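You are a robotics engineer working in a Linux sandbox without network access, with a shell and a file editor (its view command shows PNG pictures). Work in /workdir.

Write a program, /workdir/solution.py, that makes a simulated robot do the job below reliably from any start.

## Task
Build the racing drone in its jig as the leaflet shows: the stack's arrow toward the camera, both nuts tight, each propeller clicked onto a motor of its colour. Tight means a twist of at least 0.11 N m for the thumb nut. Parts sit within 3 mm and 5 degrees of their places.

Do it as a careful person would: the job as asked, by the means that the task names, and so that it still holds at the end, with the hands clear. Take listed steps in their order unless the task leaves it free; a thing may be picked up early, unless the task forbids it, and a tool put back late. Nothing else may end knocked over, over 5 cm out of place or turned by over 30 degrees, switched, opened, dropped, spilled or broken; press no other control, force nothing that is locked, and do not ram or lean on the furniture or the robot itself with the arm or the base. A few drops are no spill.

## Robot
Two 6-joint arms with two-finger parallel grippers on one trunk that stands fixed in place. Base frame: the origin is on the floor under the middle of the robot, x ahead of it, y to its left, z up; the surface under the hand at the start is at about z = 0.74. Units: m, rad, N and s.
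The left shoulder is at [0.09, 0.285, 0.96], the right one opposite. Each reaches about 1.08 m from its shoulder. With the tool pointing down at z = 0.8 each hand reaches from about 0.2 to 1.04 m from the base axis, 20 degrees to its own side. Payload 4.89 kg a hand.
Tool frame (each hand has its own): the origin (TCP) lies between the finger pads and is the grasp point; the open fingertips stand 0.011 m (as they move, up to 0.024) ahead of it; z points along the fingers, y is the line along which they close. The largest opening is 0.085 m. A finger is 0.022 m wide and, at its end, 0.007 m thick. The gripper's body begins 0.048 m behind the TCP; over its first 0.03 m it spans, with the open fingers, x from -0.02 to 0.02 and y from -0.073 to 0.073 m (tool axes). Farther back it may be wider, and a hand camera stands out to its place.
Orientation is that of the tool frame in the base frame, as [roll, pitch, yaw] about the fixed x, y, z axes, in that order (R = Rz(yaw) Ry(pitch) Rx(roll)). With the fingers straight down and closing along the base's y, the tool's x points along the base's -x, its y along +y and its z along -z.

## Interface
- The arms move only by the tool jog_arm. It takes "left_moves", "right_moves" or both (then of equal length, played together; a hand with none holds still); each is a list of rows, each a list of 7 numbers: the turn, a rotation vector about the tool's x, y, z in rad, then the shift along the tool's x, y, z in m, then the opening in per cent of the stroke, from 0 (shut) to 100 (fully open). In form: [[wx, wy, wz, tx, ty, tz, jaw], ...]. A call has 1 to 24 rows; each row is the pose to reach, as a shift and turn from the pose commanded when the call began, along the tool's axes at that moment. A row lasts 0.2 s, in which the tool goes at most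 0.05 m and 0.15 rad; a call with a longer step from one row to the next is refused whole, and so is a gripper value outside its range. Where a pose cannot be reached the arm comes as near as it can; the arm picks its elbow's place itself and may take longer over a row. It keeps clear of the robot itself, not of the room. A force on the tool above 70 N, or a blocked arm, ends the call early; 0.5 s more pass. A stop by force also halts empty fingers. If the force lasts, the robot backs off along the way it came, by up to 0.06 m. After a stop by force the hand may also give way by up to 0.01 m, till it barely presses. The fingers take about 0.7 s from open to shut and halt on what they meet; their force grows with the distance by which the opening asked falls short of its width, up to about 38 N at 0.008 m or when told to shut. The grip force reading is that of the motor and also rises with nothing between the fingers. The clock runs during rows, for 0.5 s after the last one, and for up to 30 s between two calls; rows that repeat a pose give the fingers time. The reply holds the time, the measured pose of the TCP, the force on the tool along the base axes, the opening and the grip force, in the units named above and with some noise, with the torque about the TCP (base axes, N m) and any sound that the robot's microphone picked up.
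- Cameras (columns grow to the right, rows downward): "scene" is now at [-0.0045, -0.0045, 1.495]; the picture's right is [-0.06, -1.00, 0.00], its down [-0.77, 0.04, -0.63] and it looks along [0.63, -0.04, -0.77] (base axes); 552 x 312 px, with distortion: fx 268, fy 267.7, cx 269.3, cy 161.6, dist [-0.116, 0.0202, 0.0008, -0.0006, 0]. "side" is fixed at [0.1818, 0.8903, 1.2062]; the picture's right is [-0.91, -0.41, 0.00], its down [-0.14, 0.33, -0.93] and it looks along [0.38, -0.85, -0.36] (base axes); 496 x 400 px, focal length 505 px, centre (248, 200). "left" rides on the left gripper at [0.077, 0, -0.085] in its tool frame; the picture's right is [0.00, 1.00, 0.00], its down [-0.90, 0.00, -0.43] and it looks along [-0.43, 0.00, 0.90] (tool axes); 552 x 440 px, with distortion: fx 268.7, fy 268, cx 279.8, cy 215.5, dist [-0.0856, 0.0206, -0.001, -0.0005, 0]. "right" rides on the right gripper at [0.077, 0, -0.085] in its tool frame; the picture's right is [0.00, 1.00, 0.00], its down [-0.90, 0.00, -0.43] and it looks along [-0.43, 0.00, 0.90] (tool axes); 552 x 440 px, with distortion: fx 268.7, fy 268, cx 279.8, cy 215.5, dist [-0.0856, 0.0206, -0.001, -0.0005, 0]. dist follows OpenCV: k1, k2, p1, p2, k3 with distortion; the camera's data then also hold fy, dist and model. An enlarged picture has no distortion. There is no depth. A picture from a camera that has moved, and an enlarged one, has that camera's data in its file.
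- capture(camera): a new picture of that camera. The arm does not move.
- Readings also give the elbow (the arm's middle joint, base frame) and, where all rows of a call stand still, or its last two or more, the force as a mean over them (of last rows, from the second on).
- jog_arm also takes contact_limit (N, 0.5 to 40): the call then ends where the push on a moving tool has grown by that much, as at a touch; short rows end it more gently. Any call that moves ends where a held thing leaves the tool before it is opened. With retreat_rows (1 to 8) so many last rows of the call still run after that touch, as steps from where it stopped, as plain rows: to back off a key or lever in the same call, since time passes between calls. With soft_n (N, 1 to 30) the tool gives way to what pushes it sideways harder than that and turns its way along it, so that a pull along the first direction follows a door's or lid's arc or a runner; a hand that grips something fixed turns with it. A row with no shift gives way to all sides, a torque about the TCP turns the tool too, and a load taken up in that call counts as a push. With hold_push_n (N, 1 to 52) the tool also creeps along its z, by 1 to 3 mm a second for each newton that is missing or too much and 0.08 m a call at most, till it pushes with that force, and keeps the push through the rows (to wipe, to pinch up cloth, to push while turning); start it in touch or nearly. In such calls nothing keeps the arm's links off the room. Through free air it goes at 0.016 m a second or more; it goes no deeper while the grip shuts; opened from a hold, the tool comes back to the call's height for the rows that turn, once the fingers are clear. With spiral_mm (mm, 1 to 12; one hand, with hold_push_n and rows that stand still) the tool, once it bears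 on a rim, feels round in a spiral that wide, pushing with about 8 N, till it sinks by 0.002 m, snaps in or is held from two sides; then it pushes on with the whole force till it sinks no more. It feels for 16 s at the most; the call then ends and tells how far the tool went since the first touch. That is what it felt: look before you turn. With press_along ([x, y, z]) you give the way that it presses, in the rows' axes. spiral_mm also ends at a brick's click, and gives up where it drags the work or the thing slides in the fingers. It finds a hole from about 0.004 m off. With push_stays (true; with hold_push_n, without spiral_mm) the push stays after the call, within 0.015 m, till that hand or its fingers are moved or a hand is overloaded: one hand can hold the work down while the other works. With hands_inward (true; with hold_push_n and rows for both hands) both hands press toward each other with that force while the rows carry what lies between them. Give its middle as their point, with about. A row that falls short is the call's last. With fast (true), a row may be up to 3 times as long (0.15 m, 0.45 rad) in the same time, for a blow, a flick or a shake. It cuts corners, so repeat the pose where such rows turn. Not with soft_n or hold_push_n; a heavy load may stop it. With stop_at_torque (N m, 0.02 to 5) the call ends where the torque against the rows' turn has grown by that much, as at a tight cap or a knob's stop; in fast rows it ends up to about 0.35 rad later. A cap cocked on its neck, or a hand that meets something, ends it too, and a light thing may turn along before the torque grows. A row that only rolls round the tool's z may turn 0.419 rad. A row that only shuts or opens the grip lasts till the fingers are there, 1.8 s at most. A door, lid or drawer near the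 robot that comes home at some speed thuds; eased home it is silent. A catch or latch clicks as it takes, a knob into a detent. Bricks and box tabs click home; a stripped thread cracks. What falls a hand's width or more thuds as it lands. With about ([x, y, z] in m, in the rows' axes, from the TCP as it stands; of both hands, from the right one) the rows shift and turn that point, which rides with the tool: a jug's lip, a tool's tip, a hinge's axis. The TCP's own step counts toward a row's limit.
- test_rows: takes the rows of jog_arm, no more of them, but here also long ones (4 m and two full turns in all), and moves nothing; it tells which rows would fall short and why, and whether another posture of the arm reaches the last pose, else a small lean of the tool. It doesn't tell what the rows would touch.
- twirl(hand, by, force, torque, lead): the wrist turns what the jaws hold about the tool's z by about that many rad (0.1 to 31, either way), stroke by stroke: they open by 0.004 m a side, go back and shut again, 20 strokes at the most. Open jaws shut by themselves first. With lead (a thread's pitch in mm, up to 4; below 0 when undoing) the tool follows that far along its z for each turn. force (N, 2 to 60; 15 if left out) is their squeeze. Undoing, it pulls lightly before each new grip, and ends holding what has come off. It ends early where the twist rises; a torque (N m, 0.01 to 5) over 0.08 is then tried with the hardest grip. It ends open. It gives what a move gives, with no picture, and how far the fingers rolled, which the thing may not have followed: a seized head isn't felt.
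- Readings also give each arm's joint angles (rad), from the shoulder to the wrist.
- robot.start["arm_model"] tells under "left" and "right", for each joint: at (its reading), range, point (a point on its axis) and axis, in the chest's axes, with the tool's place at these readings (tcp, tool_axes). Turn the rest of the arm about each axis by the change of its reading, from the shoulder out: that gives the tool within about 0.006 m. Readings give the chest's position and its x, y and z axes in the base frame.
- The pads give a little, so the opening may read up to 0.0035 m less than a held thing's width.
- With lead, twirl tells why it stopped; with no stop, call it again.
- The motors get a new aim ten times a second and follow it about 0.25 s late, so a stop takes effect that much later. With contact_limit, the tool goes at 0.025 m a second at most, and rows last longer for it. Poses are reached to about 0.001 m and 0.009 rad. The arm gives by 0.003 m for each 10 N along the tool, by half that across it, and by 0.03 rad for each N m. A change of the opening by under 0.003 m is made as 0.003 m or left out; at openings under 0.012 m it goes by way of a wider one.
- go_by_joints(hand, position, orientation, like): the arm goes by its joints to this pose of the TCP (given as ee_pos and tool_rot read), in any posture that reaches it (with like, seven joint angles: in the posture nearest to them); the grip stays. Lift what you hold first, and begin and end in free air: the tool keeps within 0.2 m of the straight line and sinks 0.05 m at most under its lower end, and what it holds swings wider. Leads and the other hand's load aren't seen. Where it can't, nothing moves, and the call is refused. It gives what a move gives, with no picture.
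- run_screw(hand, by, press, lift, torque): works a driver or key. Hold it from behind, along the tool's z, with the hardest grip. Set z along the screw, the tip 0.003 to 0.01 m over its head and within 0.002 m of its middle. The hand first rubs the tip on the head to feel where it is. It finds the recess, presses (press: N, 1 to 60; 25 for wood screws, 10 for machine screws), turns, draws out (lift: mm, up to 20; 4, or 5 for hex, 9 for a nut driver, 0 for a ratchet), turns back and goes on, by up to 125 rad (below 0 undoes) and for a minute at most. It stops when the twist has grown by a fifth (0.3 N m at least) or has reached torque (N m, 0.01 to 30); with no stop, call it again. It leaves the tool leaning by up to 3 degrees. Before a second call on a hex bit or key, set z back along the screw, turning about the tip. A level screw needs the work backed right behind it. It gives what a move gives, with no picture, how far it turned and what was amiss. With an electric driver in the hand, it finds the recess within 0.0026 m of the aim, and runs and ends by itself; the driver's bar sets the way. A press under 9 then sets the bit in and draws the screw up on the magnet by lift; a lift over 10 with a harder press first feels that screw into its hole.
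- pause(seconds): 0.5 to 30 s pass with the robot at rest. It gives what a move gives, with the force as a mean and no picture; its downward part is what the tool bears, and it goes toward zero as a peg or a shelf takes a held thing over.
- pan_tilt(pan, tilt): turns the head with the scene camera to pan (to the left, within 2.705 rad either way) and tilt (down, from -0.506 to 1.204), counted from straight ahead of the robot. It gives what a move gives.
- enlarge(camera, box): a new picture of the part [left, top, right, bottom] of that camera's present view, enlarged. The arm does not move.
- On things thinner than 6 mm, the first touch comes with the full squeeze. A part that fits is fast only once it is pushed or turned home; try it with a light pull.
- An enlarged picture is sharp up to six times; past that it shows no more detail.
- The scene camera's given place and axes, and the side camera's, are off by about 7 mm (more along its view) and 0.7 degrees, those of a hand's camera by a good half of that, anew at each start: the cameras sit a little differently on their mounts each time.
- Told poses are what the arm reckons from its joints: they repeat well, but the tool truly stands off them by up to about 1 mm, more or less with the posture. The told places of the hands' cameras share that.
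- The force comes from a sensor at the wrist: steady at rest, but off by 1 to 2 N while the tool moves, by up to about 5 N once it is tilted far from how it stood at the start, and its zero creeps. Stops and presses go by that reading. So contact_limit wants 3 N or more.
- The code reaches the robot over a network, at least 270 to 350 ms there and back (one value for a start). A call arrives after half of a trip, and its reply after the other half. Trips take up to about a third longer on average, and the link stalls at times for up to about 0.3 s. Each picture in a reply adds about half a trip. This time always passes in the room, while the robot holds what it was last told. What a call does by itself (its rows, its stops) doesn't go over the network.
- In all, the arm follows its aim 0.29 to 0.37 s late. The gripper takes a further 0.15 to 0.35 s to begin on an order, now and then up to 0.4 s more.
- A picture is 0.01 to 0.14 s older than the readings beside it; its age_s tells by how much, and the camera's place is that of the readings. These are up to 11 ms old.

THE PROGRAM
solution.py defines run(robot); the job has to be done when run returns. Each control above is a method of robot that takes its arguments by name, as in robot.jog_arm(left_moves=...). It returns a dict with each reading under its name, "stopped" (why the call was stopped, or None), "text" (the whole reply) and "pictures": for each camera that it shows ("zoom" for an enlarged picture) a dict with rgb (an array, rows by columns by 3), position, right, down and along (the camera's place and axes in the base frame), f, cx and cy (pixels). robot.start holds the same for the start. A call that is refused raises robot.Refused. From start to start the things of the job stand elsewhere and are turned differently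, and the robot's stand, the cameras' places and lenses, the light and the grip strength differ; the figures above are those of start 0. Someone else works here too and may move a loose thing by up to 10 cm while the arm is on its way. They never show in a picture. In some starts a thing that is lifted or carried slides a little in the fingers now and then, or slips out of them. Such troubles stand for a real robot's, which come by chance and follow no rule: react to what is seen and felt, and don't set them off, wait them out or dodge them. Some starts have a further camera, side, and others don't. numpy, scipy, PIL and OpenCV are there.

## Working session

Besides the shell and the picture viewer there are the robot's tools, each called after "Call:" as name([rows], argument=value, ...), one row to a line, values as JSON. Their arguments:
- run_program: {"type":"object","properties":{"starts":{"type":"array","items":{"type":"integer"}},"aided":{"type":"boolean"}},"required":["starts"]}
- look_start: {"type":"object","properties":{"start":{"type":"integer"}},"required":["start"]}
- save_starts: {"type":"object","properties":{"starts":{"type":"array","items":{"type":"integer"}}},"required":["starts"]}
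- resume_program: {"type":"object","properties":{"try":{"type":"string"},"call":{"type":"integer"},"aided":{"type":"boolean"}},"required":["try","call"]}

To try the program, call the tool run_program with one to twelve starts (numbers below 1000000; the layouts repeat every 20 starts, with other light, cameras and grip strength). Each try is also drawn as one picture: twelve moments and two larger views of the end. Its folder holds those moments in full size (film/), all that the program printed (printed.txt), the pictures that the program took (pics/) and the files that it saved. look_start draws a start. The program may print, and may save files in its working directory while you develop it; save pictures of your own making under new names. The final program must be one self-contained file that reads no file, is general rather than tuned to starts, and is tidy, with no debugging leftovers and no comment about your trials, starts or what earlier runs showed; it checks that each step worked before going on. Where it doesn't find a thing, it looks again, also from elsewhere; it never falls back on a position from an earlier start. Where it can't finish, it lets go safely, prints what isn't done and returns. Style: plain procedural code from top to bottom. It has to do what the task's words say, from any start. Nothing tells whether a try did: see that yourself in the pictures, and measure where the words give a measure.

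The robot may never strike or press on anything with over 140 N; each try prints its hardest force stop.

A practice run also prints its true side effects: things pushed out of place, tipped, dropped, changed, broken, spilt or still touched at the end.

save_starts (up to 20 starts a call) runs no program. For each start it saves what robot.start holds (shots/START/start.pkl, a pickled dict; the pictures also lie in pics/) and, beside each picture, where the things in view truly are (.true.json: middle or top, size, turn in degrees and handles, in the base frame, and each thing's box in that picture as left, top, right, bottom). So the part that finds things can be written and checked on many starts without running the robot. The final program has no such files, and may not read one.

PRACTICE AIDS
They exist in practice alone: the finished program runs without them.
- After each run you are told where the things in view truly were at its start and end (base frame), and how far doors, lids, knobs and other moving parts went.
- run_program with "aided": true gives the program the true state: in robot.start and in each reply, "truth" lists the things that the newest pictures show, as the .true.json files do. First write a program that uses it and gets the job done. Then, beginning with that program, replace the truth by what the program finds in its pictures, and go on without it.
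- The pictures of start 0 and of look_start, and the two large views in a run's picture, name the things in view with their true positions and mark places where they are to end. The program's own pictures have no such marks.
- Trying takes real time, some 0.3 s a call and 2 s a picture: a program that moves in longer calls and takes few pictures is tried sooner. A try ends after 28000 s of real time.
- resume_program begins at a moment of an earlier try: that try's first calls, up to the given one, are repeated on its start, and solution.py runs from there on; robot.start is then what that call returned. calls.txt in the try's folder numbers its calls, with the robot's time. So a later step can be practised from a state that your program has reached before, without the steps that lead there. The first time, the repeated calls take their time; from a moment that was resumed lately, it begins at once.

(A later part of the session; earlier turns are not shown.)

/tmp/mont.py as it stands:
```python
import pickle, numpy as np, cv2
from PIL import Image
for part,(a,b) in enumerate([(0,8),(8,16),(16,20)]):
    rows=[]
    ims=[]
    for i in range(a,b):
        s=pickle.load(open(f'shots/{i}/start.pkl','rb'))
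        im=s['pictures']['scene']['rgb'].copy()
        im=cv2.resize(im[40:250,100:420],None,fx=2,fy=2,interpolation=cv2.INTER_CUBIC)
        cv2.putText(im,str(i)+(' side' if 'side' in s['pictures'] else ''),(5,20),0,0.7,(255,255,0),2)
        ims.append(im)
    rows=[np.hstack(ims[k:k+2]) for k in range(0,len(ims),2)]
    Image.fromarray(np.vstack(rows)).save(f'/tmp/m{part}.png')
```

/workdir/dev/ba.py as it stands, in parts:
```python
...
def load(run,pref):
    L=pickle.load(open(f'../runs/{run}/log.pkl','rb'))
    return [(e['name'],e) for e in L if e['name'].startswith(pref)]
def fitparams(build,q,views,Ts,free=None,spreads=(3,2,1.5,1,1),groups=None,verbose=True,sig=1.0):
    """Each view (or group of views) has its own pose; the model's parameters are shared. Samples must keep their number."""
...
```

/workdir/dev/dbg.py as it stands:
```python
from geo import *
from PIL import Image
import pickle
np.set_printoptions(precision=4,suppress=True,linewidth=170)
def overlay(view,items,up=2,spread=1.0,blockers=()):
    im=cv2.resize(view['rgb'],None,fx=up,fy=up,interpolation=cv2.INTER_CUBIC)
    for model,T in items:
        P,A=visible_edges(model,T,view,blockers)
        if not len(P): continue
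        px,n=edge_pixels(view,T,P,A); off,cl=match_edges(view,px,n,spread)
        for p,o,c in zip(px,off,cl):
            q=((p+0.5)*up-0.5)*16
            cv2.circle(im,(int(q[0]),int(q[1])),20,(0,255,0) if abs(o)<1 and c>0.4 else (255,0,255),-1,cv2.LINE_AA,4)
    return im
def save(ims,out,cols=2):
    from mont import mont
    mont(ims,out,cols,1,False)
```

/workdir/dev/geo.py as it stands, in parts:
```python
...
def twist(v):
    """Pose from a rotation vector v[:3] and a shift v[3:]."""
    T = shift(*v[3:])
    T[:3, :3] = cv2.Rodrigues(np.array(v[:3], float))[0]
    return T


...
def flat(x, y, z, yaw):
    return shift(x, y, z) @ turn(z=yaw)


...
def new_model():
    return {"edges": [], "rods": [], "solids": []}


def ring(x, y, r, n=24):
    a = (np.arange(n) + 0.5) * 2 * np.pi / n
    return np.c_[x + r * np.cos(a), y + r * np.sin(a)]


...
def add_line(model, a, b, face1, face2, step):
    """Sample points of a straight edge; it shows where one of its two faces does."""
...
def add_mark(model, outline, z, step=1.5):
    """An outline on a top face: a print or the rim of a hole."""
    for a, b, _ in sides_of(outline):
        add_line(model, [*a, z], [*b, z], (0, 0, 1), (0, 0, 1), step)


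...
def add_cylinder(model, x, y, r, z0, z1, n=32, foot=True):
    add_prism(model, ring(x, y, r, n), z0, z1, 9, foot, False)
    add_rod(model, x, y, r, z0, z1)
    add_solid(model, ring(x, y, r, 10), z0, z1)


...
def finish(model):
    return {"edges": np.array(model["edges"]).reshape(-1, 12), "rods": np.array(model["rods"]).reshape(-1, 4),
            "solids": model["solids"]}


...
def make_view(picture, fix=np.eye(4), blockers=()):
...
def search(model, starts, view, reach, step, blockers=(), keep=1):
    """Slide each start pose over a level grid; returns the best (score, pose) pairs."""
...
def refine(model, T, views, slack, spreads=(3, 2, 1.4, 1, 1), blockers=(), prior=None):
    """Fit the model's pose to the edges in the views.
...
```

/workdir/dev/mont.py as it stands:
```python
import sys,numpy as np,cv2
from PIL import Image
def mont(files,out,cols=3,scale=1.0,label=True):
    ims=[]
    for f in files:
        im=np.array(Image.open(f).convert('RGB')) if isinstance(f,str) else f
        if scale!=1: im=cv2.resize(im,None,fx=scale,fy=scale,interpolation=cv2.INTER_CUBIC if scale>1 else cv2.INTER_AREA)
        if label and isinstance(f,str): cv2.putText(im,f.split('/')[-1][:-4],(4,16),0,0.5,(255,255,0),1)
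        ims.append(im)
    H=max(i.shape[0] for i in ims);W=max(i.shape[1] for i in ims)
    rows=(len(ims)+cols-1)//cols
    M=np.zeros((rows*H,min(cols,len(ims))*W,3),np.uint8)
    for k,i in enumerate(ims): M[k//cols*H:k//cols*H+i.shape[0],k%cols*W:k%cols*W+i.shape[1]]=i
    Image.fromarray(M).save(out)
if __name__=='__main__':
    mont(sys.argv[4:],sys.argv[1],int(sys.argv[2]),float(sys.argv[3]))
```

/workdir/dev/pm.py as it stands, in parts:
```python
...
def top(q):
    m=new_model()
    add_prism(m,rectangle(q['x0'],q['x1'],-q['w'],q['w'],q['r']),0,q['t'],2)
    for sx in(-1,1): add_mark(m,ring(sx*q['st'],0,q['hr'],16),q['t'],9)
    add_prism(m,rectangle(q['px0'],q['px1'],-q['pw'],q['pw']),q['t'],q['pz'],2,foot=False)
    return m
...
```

View /tmp/m1.png

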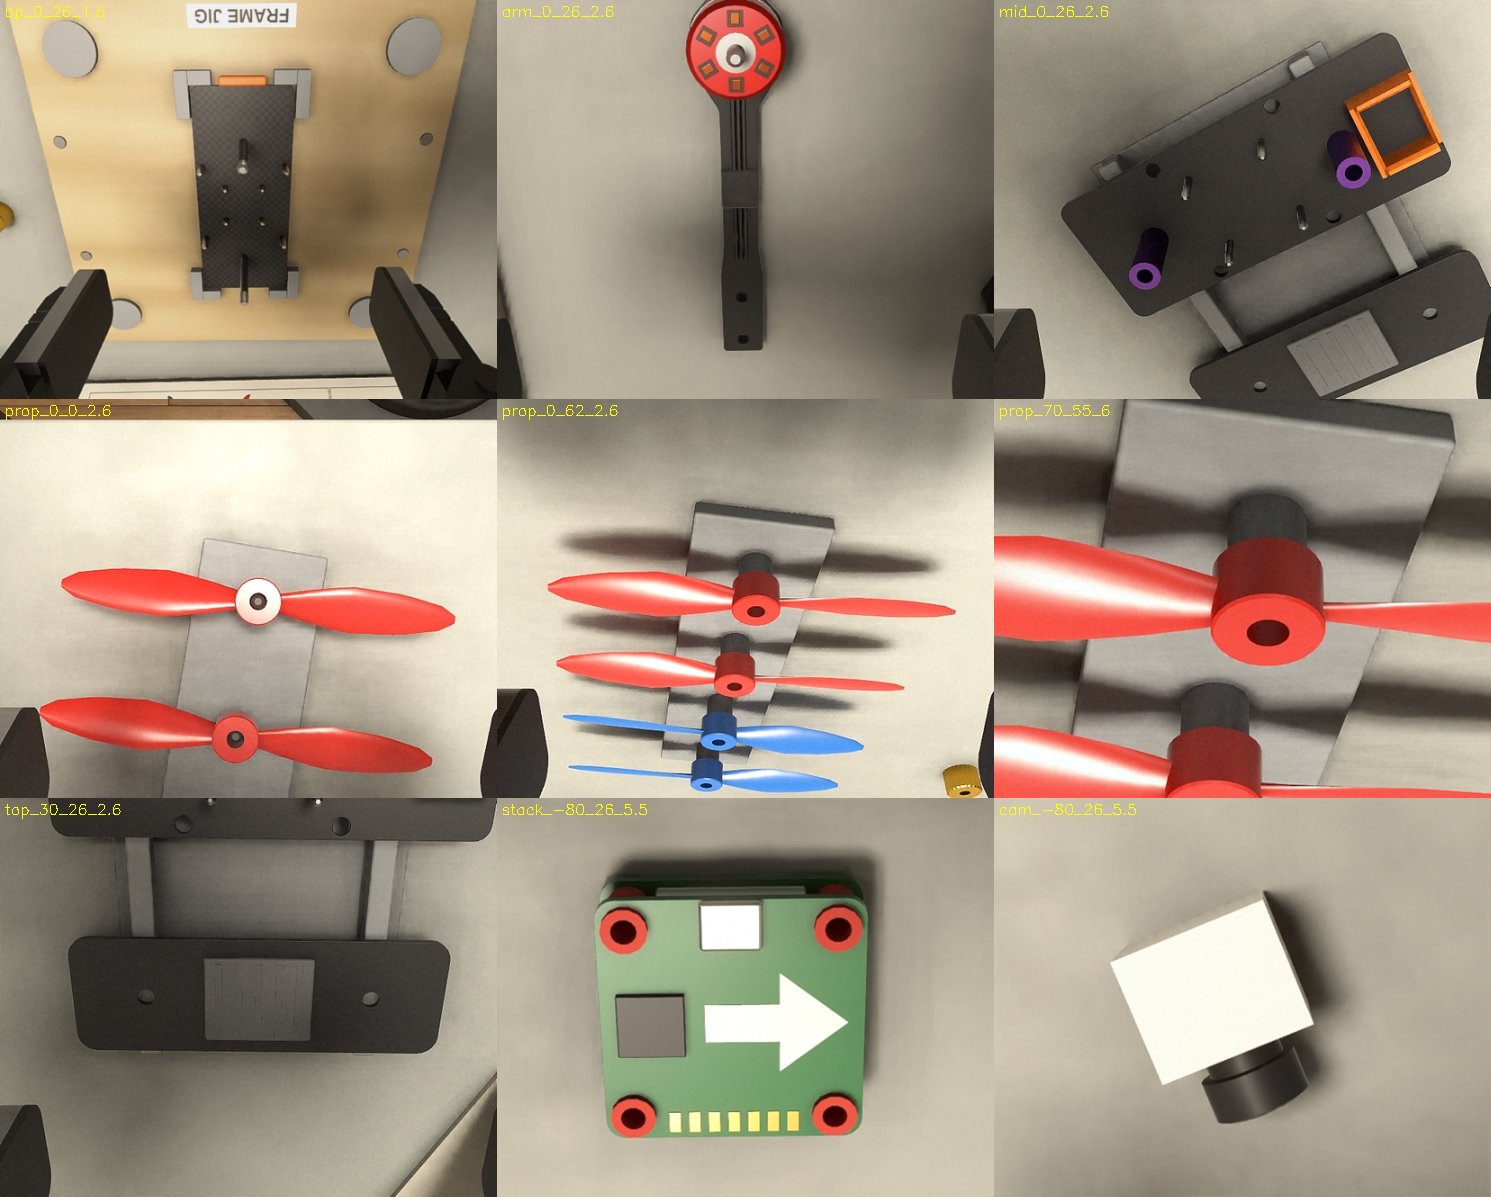

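View /tmp/m2.png

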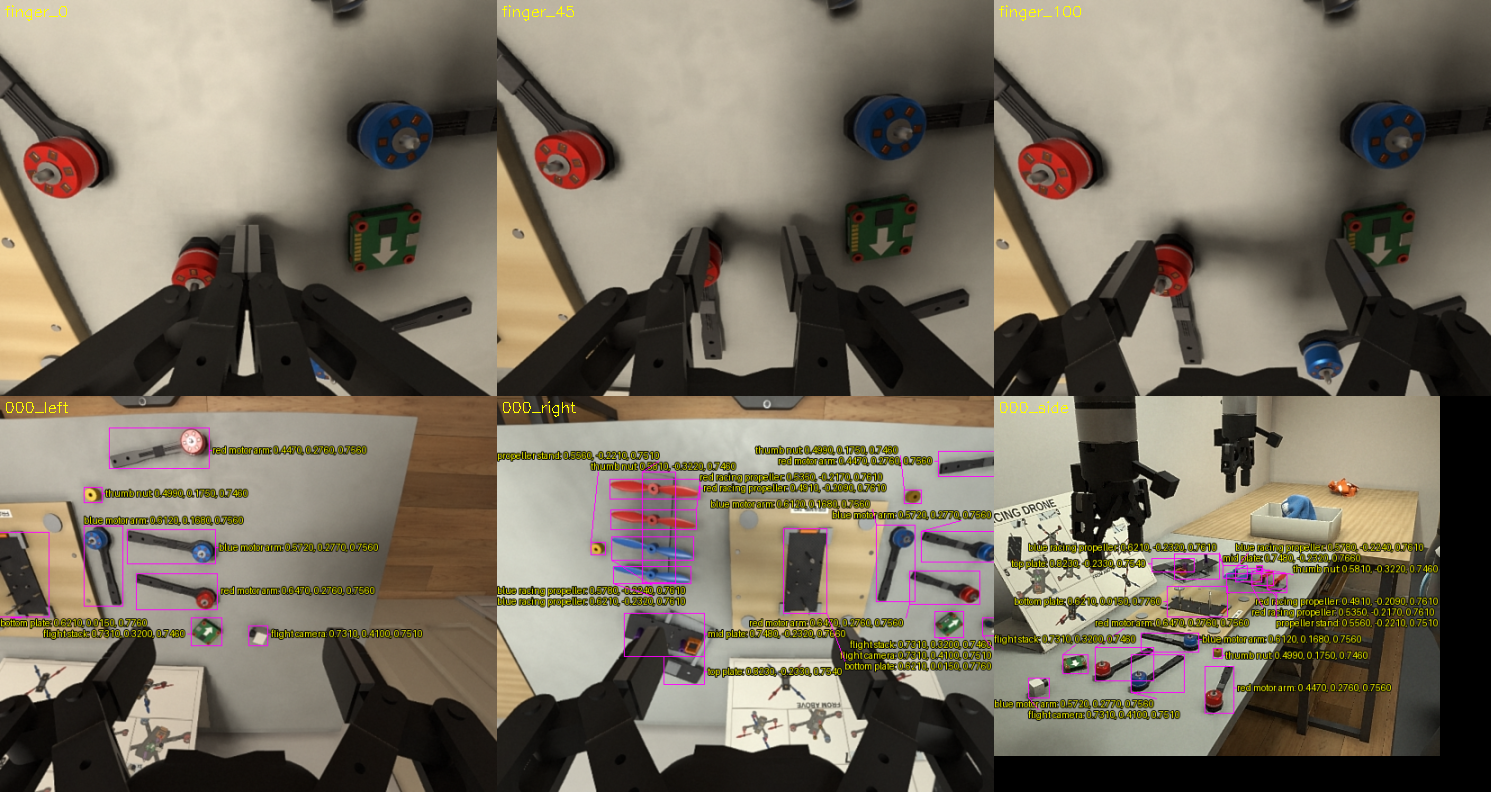

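```bash
cd /workdir; cat > dev/data.py <<'E'
import pickle,json,glob,numpy as np
def start(s): return pickle.load(open(f'/workdir/shots/{s}/start.pkl','rb'))
def things(s):
    out=[]
    for f in glob.glob(f'/workdir/shots/{s}/pics/*.true.json'):
        for t in json.load(open(f))['things']:
            if not any(o['name']==t['name'] and o['centre']==t['centre'] for o in out): out.append(t)
    return out
E
cd dev; python3 -c "
from data import *
from mont import mont
import cv2
for s in range(20):
    T=things(s); b=[t for t in T if t['name']=='bottom plate'][0]
    print(s,b['centre'],b['yaw'],[(t['name'],t['centre'],t['size'],t['yaw']) for t in T if 'leaf' in t['name'] or 'rest' in t['name']], np.round(start(s)['left_ee_pos'],2),np.round(start(s)['right_ee_pos'],2))
mont([start(s)['pictures']['scene']['rgb'] for s in (1,2,3,5,8,10,13,15,19)],'/tmp/m1.png',3,1,False)
print(start(0)['arm_model'])
"
```

```text
0 [0.621, 0.015, 0.776] -90.0 [] [0.55 0.39 1.01] [ 0.56 -0.08  1.03]Traceback (most recent call last):
  File "<string>", line 6, in <module>
    T=things(s); b=[t for t in T if t['name']=='bottom plate'][0]
                   ~~~~~~~~~~~~~~~~~~~~~~~~~~~~~~~~~~~~~~~~~~~^^^
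IndexError: list index out of range
```

View /tmp/m1.png

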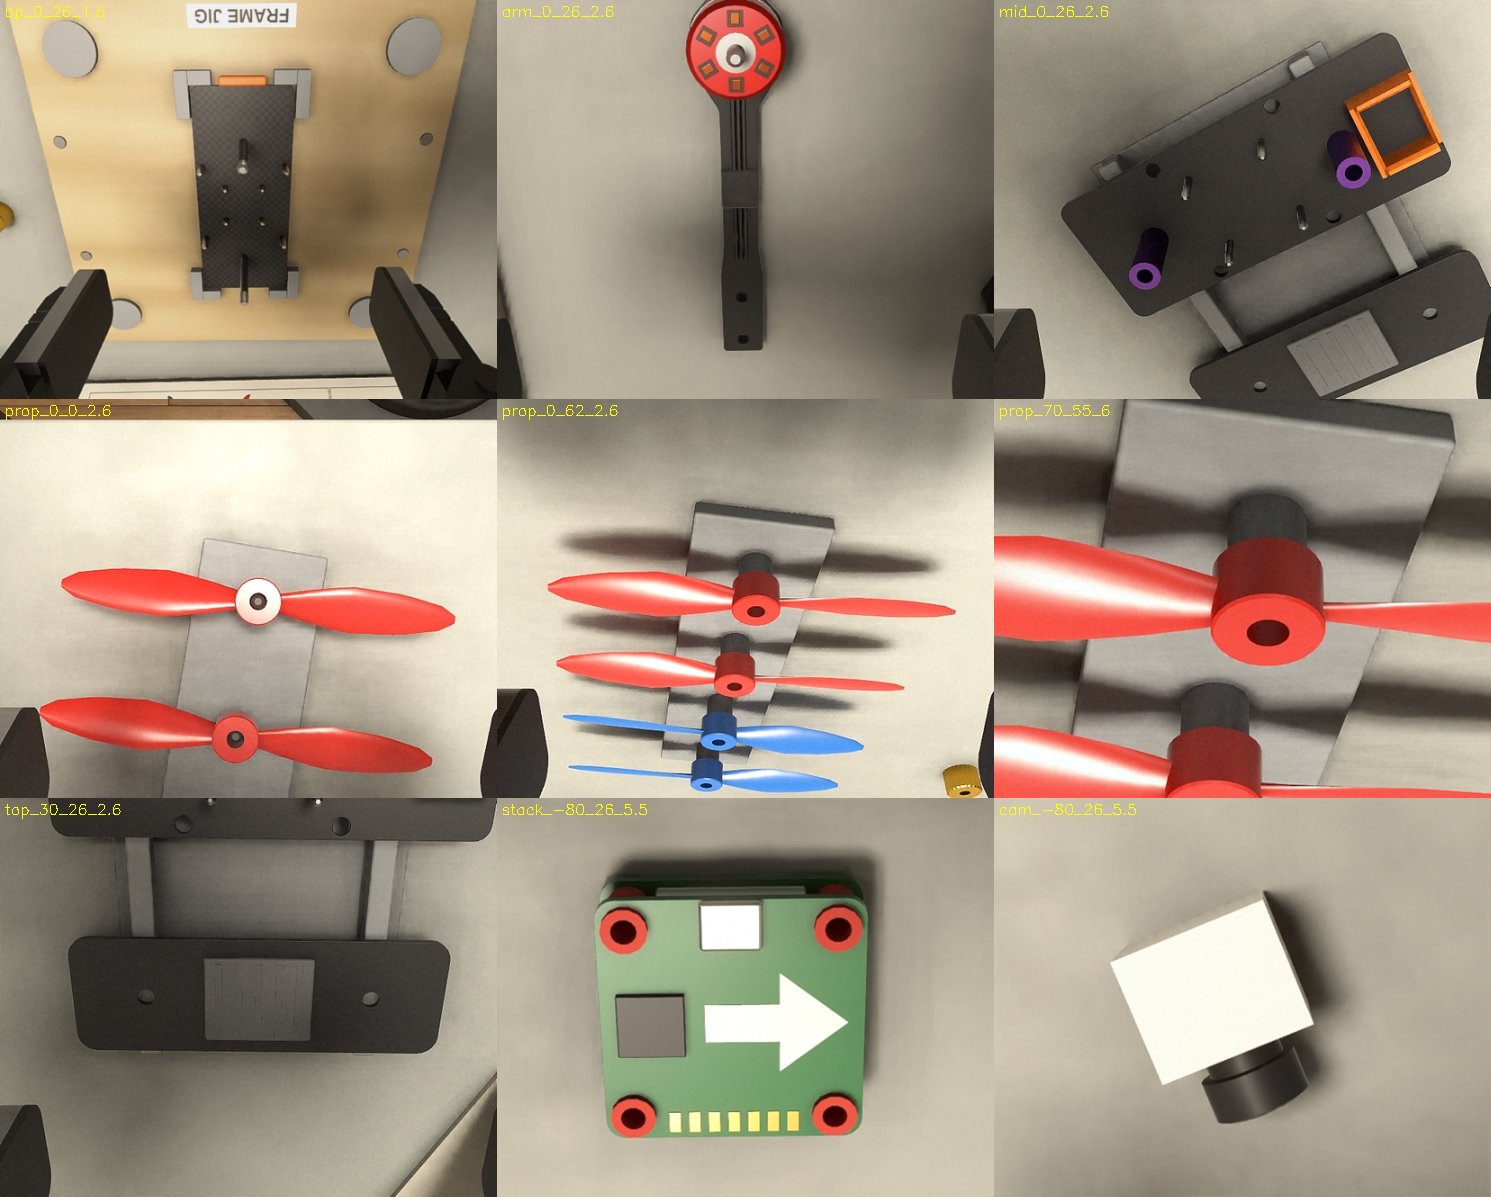

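```bash
cd /workdir; ls shots/1/pics shots/2/pics; python3 -c "
import json,glob
for f in glob.glob('shots/1/pics/*.true.json'):
    print(f,[(t['name']) for t in json.load(open(f))['things']])
"
```

```text
shots/1/pics:
000_left.json
000_left.png
000_left.true.json
000_right.json
000_right.png
000_right.true.json
000_scene.json
000_scene.png
000_scene.true.json
000_side.json
000_side.png
000_side.true.json

shots/2/pics:
000_left.json
000_left.png
000_left.true.json
000_right.json
000_right.png
000_right.true.json
000_scene.json
000_scene.png
000_scene.true.json
000_side.json
000_side.png
000_side.true.json
shots/1/pics/000_side.true.json ['red motor arm', 'blue motor arm', 'red motor arm', 'blue motor arm', 'mid plate', 'top plate', 'flight stack', 'flight camera', 'red racing propeller', 'blue racing propeller', 'red racing propeller', 'blue racing propeller', 'thumb nut', 'thumb nut', 'racing drone leaflet', 'plate rest']
shots/1/pics/000_scene.true.json ['red motor arm', 'blue motor arm', 'red motor arm', 'blue motor arm', 'mid plate', 'top plate', 'flight stack', 'flight camera', 'red racing propeller', 'blue racing propeller', 'red racing propeller', 'blue racing propeller', 'thumb nut', 'thumb nut', 'racing drone leaflet', 'plate rest']
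shots/1/pics/000_right.true.json ['red motor arm', 'blue motor arm', 'red motor arm', 'blue motor arm', 'mid plate', 'top plate', 'flight stack', 'flight camera', 'red racing propeller', 'blue racing propeller', 'red racing propeller', 'blue racing propeller', 'thumb nut', 'thumb nut', 'racing drone leaflet', 'plate rest']
shots/1/pics/000_left.true.json ['red motor arm', 'blue motor arm', 'red motor arm', 'blue motor arm', 'mid plate', 'top plate', 'flight stack', 'flight camera', 'red racing propeller', 'blue racing propeller', 'red racing propeller', 'blue racing propeller', 'thumb nut', 'thumb nut', 'racing drone leaflet', 'plate rest']
```

```bash
cd /workdir/dev; python3 -c "
from data import *
from mont import mont
import cv2
for s in range(20):
    T=things(s)
    print(s,[(t['name'][:14],t['centre'],t['yaw']) for t in T if 'leaf' in t['name'] or 'bottom' in t['name'] or 'jig' in t['name']], np.round(start(s)['left_ee_pos'],2),np.round(start(s)['right_ee_pos'],2))
mont([start(s)['pictures']['scene']['rgb'] for s in (1,2,3,5,8,10,13,15,19)],'/tmp/m1.png',3,1,False)
print(start(0)['arm_model'])
"
```

```text
0 [('bottom plate', [0.621, 0.015, 0.776], -90.0)] [0.55 0.39 1.01] [ 0.56 -0.08  1.03]
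1 [('racing drone l', [0.744, 0.058, 0.873], -90.0)] [0.54 0.42 1.03] [ 0.63 -0.13  1.01]
2 [] [0.54 0.15 1.04] [ 0.67 -0.39  1.01]
3 [('racing drone l', [0.862, -0.009, 0.873], -89.0)] [0.62 0.19 1.  ] [ 0.59 -0.36  1.08]
4 [('bottom plate', [0.522, -0.035, 0.776], -90.0)] [0.66 0.41 1.01] [ 0.54 -0.16  0.99]
5 [('racing drone l', [0.712, -0.04, 0.873], -91.0), ('bottom plate', [0.472, -0.085, 0.776], -90.0)] [0.62 0.33 0.99] [ 0.54 -0.15  1.09]
6 [('racing drone l', [0.816, -0.001, 0.873], -90.0)] [0.61 0.15 1.01] [ 0.66 -0.36  1.05]
7 [('bottom plate', [0.472, -0.035, 0.776], -90.0)] [0.65 0.37 1.04] [ 0.53 -0.2   1.09]
8 [] [0.59 0.26 1.  ] [ 0.65 -0.3   1.05]
9 [('bottom plate', [0.472, -0.085, 0.776], -90.0), ('racing drone l', [0.769, -0.086, 0.873], -90.0)] [0.63 0.39 1.02] [ 0.55 -0.09  1.04]
10 [] [0.55 0.1  1.07] [ 0.59 -0.4   1.05]
11 [('bottom plate', [0.571, 0.015, 0.776], -90.0)] [0.61 0.41 1.01] [ 0.56 -0.07  1.01]
12 [('racing drone l', [0.77, -0.058, 0.873], -90.0)] [0.54 0.26 1.05] [ 0.63 -0.24  1.04]
13 [] [0.55 0.09 1.08] [ 0.5  -0.45  0.99]
14 [('racing drone l', [0.762, -0.037, 0.873], -91.0)] [0.67 0.18 1.  ] [ 0.55 -0.26  1.04]
15 [('bottom plate', [0.522, 0.015, 0.776], -90.0), ('racing drone l', [0.813, 0.049, 0.873], -91.0)] [0.64 0.47 1.06] [ 0.56 -0.    1.03]
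16 [('bottom plate', [0.572, 0.015, 0.776], -90.0)] [0.62 0.45 1.04] [ 0.55 -0.09  1.  ]
17 [('bottom plate', [0.472, 0.015, 0.776], -90.0), ('racing drone l', [0.764, 0.055, 0.873], -89.0)] [0.52 0.49 1.07] [ 0.55 -0.09  1.08]
18 [] [0.64 0.33 1.01] [ 0.67 -0.26  0.99]
19 [('racing drone l', [0.699, 0.115, 0.873], -93.0)] [0.64 0.33 1.05] [ 0.53 -0.18  1.03]
{'left': {'at': [-0.22166, 0.01431, 0.0, 1.89176, 1.90712, 1.5701, -0.22078], 'range': [[-2.96706, 2.96706], [-1.65806, 1.95477], [0.0, 0.0], [0.03491, 2.86234], [-1.15192, 4.76475], [-2.96706, 2.96706], [-3.05433, 3.05433]], 'point': [[0.06, 0.42, 0.0], [0.0903, 0.2854, 0.0], [0.0903, 0.2854, 0.0], [0.0675, 0.4145, 0.425], [0.4286, 0.4959, 0.296], [0.4565, 0.372, 0.296], [0.5542, 0.394, 0.1961]], 'axis': [[0.0, 0.0, -1.0], [-0.2199, 0.9755, 0.0], [0.0, 0.0, 0.0], [-0.2199, 0.9755, 0.0], [0.2199, -0.9755, 0.0], [0.9755, 0.2199, 0.001], [-0.0011, 0.0005, 1.0]], 'slides': [False, False, False, False, False, False, False], 'tcp': [0.5544, 0.3939, 0.054], 'tool_axes': [[-1.0, -0.0009, -0.0011], [-0.0009, 1.0, -0.0005], [0.0011, -0.0005, -1.0]]}, 'right': {'at': [0.3824, 0.25569, 0.0, 1.55806, 1.8134, 1.56957, 0.38153], 'range': [[-2.96706, 2.96706], [-1.65806, 1.95477], [0.0, 0.0], [0.03491, 2.86234], [-1.15192, 4.76475], [-2.96706, 2.96706], [-3.05433, 3.05433]], 'point': [[0.06, -0.42, 0.0], [0.0085, -0.292, 0.0], [0.0085, -0.292, 0.0], [0.1571, -0.3734, 0.4112], [0.5101, -0.2314, 0.3169], [0.4627, -0.1136, 0.3169], [0.5554, -0.0762, 0.2169]], 'axis': [[0.0, 0.0, 1.0], [-0.3732, 0.9278, 0.0], [0.0, 0.0, 0.0], [-0.3732, 0.9278, 0.0], [0.3732, -0.9278, 0.0], [-0.9278, -0.3732, 0.0003], [-0.0007, 0.001, -1.0]], 'slides': [False, False, False, False, False, False, False], 'tcp': [0.5553, -0.076, 0.0748], 'tool_axes': [[-1.0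, -0.001, 0.0007], [-0.001, 1.0, 0.001], [-0.0007, 0.001, -1.0]]}}
```

View /tmp/m1.png

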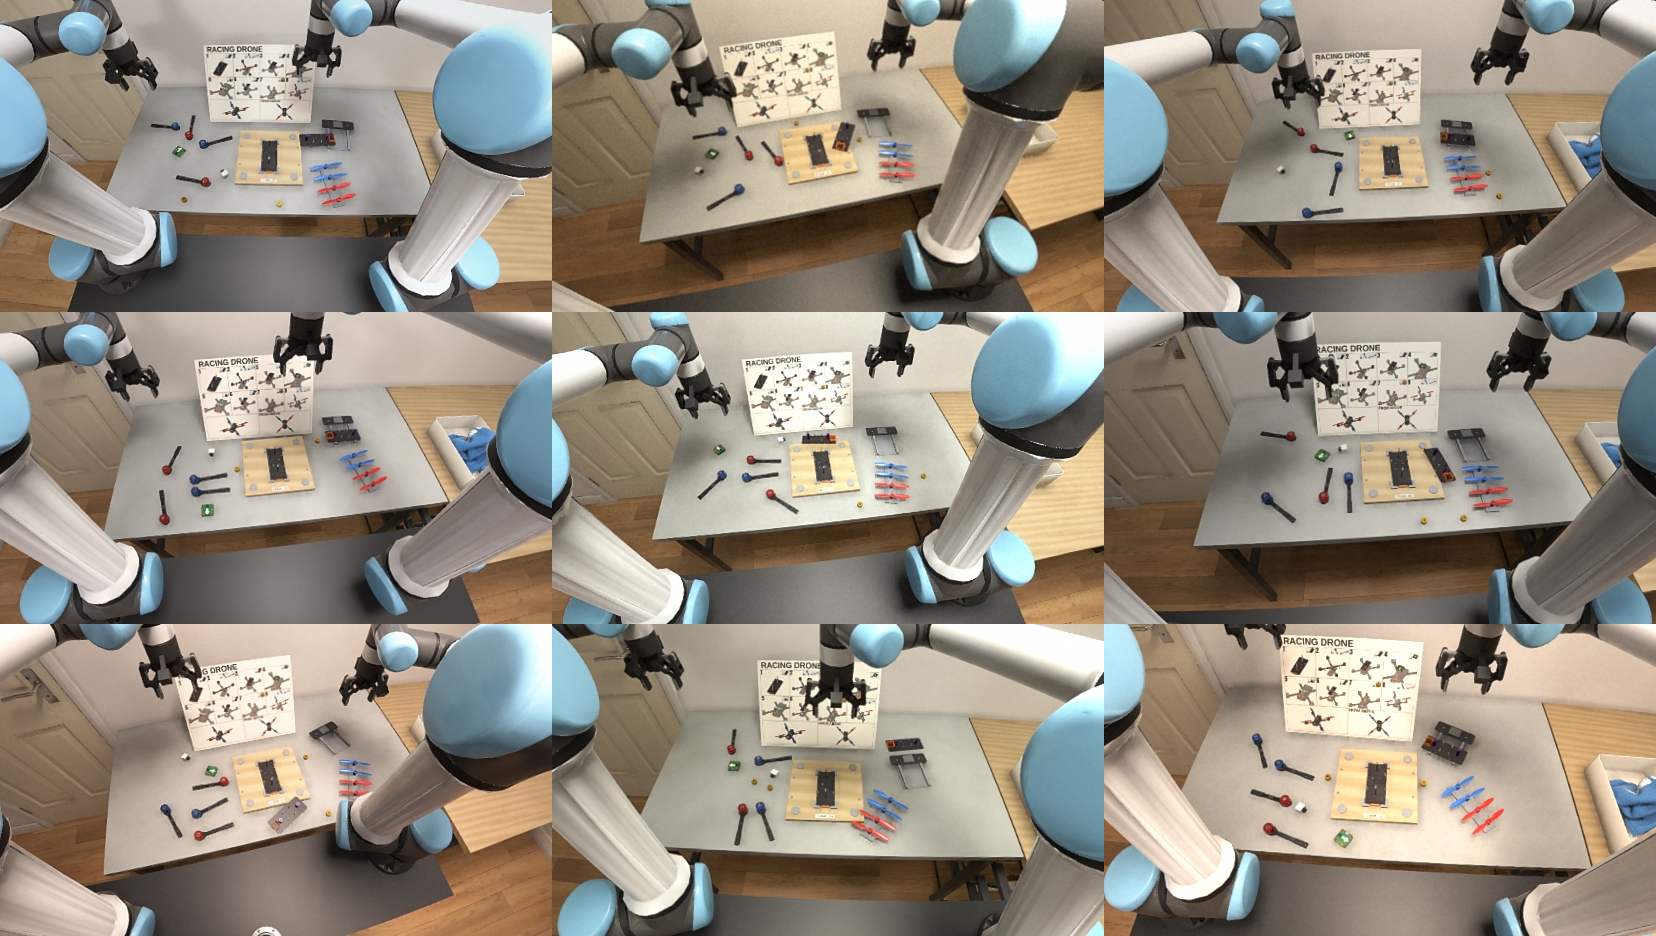

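```bash
cd /workdir/dev; cat ba.py; cat m5.py | head -50
```

```text
from dbg import *
from scipy.optimize import least_squares
def load(run,pref):
    L=pickle.load(open(f'../runs/{run}/log.pkl','rb'))
    return [(e['name'],e) for e in L if e['name'].startswith(pref)]
def fitparams(build,q,views,Ts,free=None,spreads=(3,2,1.5,1,1),groups=None,verbose=True,sig=1.0):
    """Each view (or group of views) has its own pose; the model's parameters are shared. Samples must keep their number."""
    names=[k for k in q if free is None or k in free]
    groups=groups or list(range(len(views)))
    Ts=list(Ts); q=dict(q); q0=dict(q)
    for spread in spreads:
      for it in range(2):
        M=finish(build(q))
        dM=[]
        for k in names:
            for eps in (1e-3,-1e-3):
                M2=finish(build({**q,k:q[k]+eps}))
                if M2['edges'].shape==M['edges'].shape and M2['rods'].shape==M['rods'].shape: break
            dM.append((M2,eps))
        n=len(names)+6*len(Ts); H=np.zeros((n,n)); g=np.zeros(n); tot=0; hit=0; rs=[]
        for v,gi in zip(views,groups):
            T=Ts[gi]
            P,A=visible_edges(M,T,v)
            if not len(P): continue
            px,nr=edge_pixels(v,T,P,A); off,cl=match_edges(v,px,nr,spread)
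            J=np.zeros((len(P),n))
            from scipy.spatial import cKDTree
            for j,(M2,eps) in enumerate(dM):
                P2,_=visible_edges({**M2,'solids':[]},T,{**v,'blockers':[]})
                d,ix=cKDTree(P2).query(P)
                J[:,j]=((project(v,apply(T,P2[ix]))-px)*nr).sum(1)/eps*(d<1e-5)
            for j in range(6):
                J[:,len(names)+6*gi+j]=((project(v,apply(T@twist(np.eye(6)[j]*1e-5),P))-px)*nr).sum(1)/1e-5
            w=cl/(1+(off/(0.7*spread))**2)**2
            H+=J.T@(J*w[:,None]); g+=J.T@(w*off); tot+=len(P); hit+=((abs(off)<1)&(cl>.4)).sum(); rs+=list(off[(abs(off)<1.5)&(cl>.4)])
        for j,k in enumerate(names): H[j,j]+=1/sig**2; g[j]-=(q[k]-q0[k])/sig**2
        H+=np.eye(n)*1e-3
        x=np.linalg.solve(H,g)
        for j,k in enumerate(names): q[k]+=x[j]
        for i in range(len(Ts)): Ts[i]=Ts[i]@twist(x[len(names)+6*i:len(names)+6*i+6])
    if verbose:
        C=np.sqrt(np.diag(np.linalg.inv(H)))*0.4
        print('hit',hit/tot,'rms',np.std(rs)); print(', '.join(f'{k}={q[k]:.2f}({C[j]:.2f})' for j,k in enumerate(names)))
    return q,Ts
from dbg import *
for i in range(20):
    s=pickle.load(open(f'../shots/{i}/start.pkl','rb')); o=''
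    for h in('left','right'):
        T=shift(*s[h+'_ee_pos']); T[:3,:3]=Rotation.from_euler('xyz',s[h+'_tool_rot']).as_matrix()
        p=s['pictures'][h]; v=make_view(p); M=inv(T)@v['told']
        o+=f" {M[:3,3]*1e3} {M[:3,2]} f{p['f']} {p['rgb'].shape[:2]} g{v['grain']:.1f}"
    p=s['pictures']['scene']
    print(i,o,'| scene',p['f'],p['rgb'].shape[:2],p['position'], s['left_opening'])
```

```bash
cd /workdir/dev; cat > m7.py <<'E'
from ba import *
import pm
fix=twist([6.51e-3,-0.06e-3,7.95e-3,2.45e-3,-1.10e-3,0.39e-3])
L=load('005_start16','prop_')
print([(n,e['cam']) for n,e in L])
tr=L[0][1]['truth']
P=[t for t in tr if 'racing prop' in t['name']]
print(P)
RS=[9,14,20,28,36,44,52,58,62]
def prop(q,hand=1):
    m=new_model(); add_cylinder(m,0,0,q['r'],0,q['h'],40,foot=False); add_mark(m,ring(0,0,q['hr'],20),q['h'],9)
    for s in(-1,1):
        for e in(-1,1):
            pts=[(s*r,s*hand*(e*q[f'c{i}']+q[f'o{i}']),q['z']+e*q[f'd{i}']) for i,r in enumerate(RS)]
            for a,b in zip(pts,pts[1:]): add_line(m,a,b,(0,0,1),(0,0,1),3)
        add_line(m,(s*q['tip'],-1,q['z']),(s*q['tip'],1,q['z']),(0,0,1),(0,0,1),1)
    return m
q=dict(r=7.4,h=10,hr=2.8,z=5,tip=63.5)
for i,c in enumerate([2.3,3,4.3,6.3,7.3,7,5.3,3.7,2]): q[f'c{i}']=c; q[f'o{i}']=0; q[f'd{i}']=c*0.3
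views=[make_view(e['pic']) for n,e in L]
t=min(P,key=lambda t:t['centre'][0]); print(t)
for hand in(1,-1):
    M=finish(prop(q,hand)); Ts=[]
    for v in views:
        (s,T),=search(M,[flat(*t['centre'][:2],0.756,np.radians(t['yaw']+d)) for d in(-2,0,2)],v,0.008,0.0005)
        T,sh,n=refine(M,T,[v],[.03,.03,.1,.01,.01,.002]); Ts.append(T); print(hand,round(s,2),round(sh,2),n)
    q2,Ts=fitparams(lambda q:prop(q,hand),q,views,Ts,spreads=(6,4,3,2,1.5,1))
    save([overlay(v,[(finish(prop(q2,hand)),T)],1) for v,T in zip(views,Ts)],f'/tmp/p{hand}.png',3)
L=load('005_start16','top_'); views=[make_view(e['pic']) for n,e in L]
t=[t for t in tr if t['name']=='top plate'][0]
q=dict(pm.TOP); q.update(x0=-66,x1=66); M=finish(pm.top(q)); Ts=[]
for v in views:
    (s,T),=search(M,[flat(*t['centre'][:2],0.752,np.radians(t['yaw']+90+d)) for d in(-2,0,2)],v,0.008,0.0005)
    T,sh,n=refine(M,T,[v],[.03,.03,.1,.01,.01,.002]); Ts.append(T); print(round(s,2),round(sh,2),n)
fitparams(pm.top,q,views,Ts,free=[k for k in q if k!='st'])
E
python3 m7.py
```

```text
[('prop_0_0_2.6', 'right'), ('prop_0_0_6', 'right'), ('prop_0_62_2.6', 'right'), ('prop_0_62_6', 'right'), ('prop_70_55_2.6', 'right'), ('prop_70_55_6', 'right')]
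[{'name': 'red racing propeller', 'centre': [0.417, -0.264, 0.761], 'size': [0.127, 0.015, 0.01], 'yaw': 85.0, 'tilt': 0, 'foot_top_z': [0.756, 0.766]}, {'name': 'blue racing propeller', 'centre': [0.504, -0.279, 0.761], 'size': [0.127, 0.015, 0.01], 'yaw': 78.0, 'tilt': 0, 'foot_top_z': [0.756, 0.766]}, {'name': 'red racing propeller', 'centre': [0.461, -0.272, 0.761], 'size': [0.127, 0.015, 0.01], 'yaw': 83.0, 'tilt': 0, 'foot_top_z': [0.756, 0.766]}, {'name': 'blue racing propeller', 'centre': [0.548, -0.286, 0.761], 'size': [0.127, 0.015, 0.01], 'yaw': 81.0, 'tilt': 0, 'foot_top_z': [0.756, 0.766]}]
{'name': 'red racing propeller', 'centre': [0.417, -0.264, 0.761], 'size': [0.127, 0.015, 0.01], 'yaw': 85.0, 'tilt': 0, 'foot_top_z': [0.756, 0.766]}
1 0.59 0.64 140
1 0.61 0.44 98
1 0.56 0.54 154
1 0.55 0.58 109
1 0.56 0.54 154
1 0.54 0.57 109
hit 0.8243064729194187 rms 0.514002904817166
r=7.16(0.03), h=9.68(0.28), hr=2.82(0.01), z=5.32(0.28), tip=63.14(0.24), c0=2.94(0.04), o0=-0.52(0.05), d0=0.68(0.05), c1=3.95(0.03), o1=-0.81(0.06), d1=1.60(0.04), c2=5.09(0.03), o2=-0.63(0.08), d2=1.91(0.03), c3=6.68(0.04), o3=-0.29(0.11), d3=2.19(0.04), c4=7.12(0.05), o4=0.14(0.12), d4=2.43(0.05), c5=6.59(0.06), o5=0.22(0.15), d5=1.93(0.05), c6=5.33(0.07), o6=0.21(0.17), d6=1.39(0.06), c7=4.05(0.10), o7=0.28(0.20), d7=0.95(0.07), c8=2.01(0.18), o8=0.16(0.21), d8=0.53(0.11)
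-1 0.61 0.59 140
-1 0.62 0.42 97
-1 0.46 0.55 154
-1 0.52 0.56 108
-1 0.46 0.55 154
-1 0.52 0.52 108
hit 0.660574412532637 rms 0.46876315098154375
r=7.15(0.03), h=10.09(0.28), hr=2.82(0.01), z=4.91(0.28), tip=62.65(0.21), c0=2.55(0.04), o0=0.14(0.06), d0=1.21(0.06), c1=3.16(0.04), o1=-0.11(0.06), d1=1.61(0.05), c2=4.36(0.04), o2=0.03(0.08), d2=1.23(0.05), c3=6.32(0.04), o3=1.04(0.10), d3=2.63(0.05), c4=7.11(0.04), o4=-0.16(0.13), d4=2.08(0.11), c5=6.74(0.06), o5=-0.03(0.15), d5=-0.76(0.10), c6=5.51(0.07), o6=-0.01(0.18), d6=-0.28(0.08), c7=4.21(0.10), o7=-0.02(0.20), d7=0.22(0.09), c8=2.27(0.17), o8=-0.34(0.22), d8=0.76(0.12)
0.53 0.9 266
0.52 0.97 328
0.54 0.72 345
hit 0.9361022364217252 rms 0.29880363497883394
x0=-65.88(0.06), x1=66.01(0.06), w=21.90(0.02), r=6.61(0.07), t=2.24(0.04), hr=3.04(0.02), px0=-18.97(0.04), px1=18.83(0.04), pw=15.89(0.02), pz=4.32(0.05)
```

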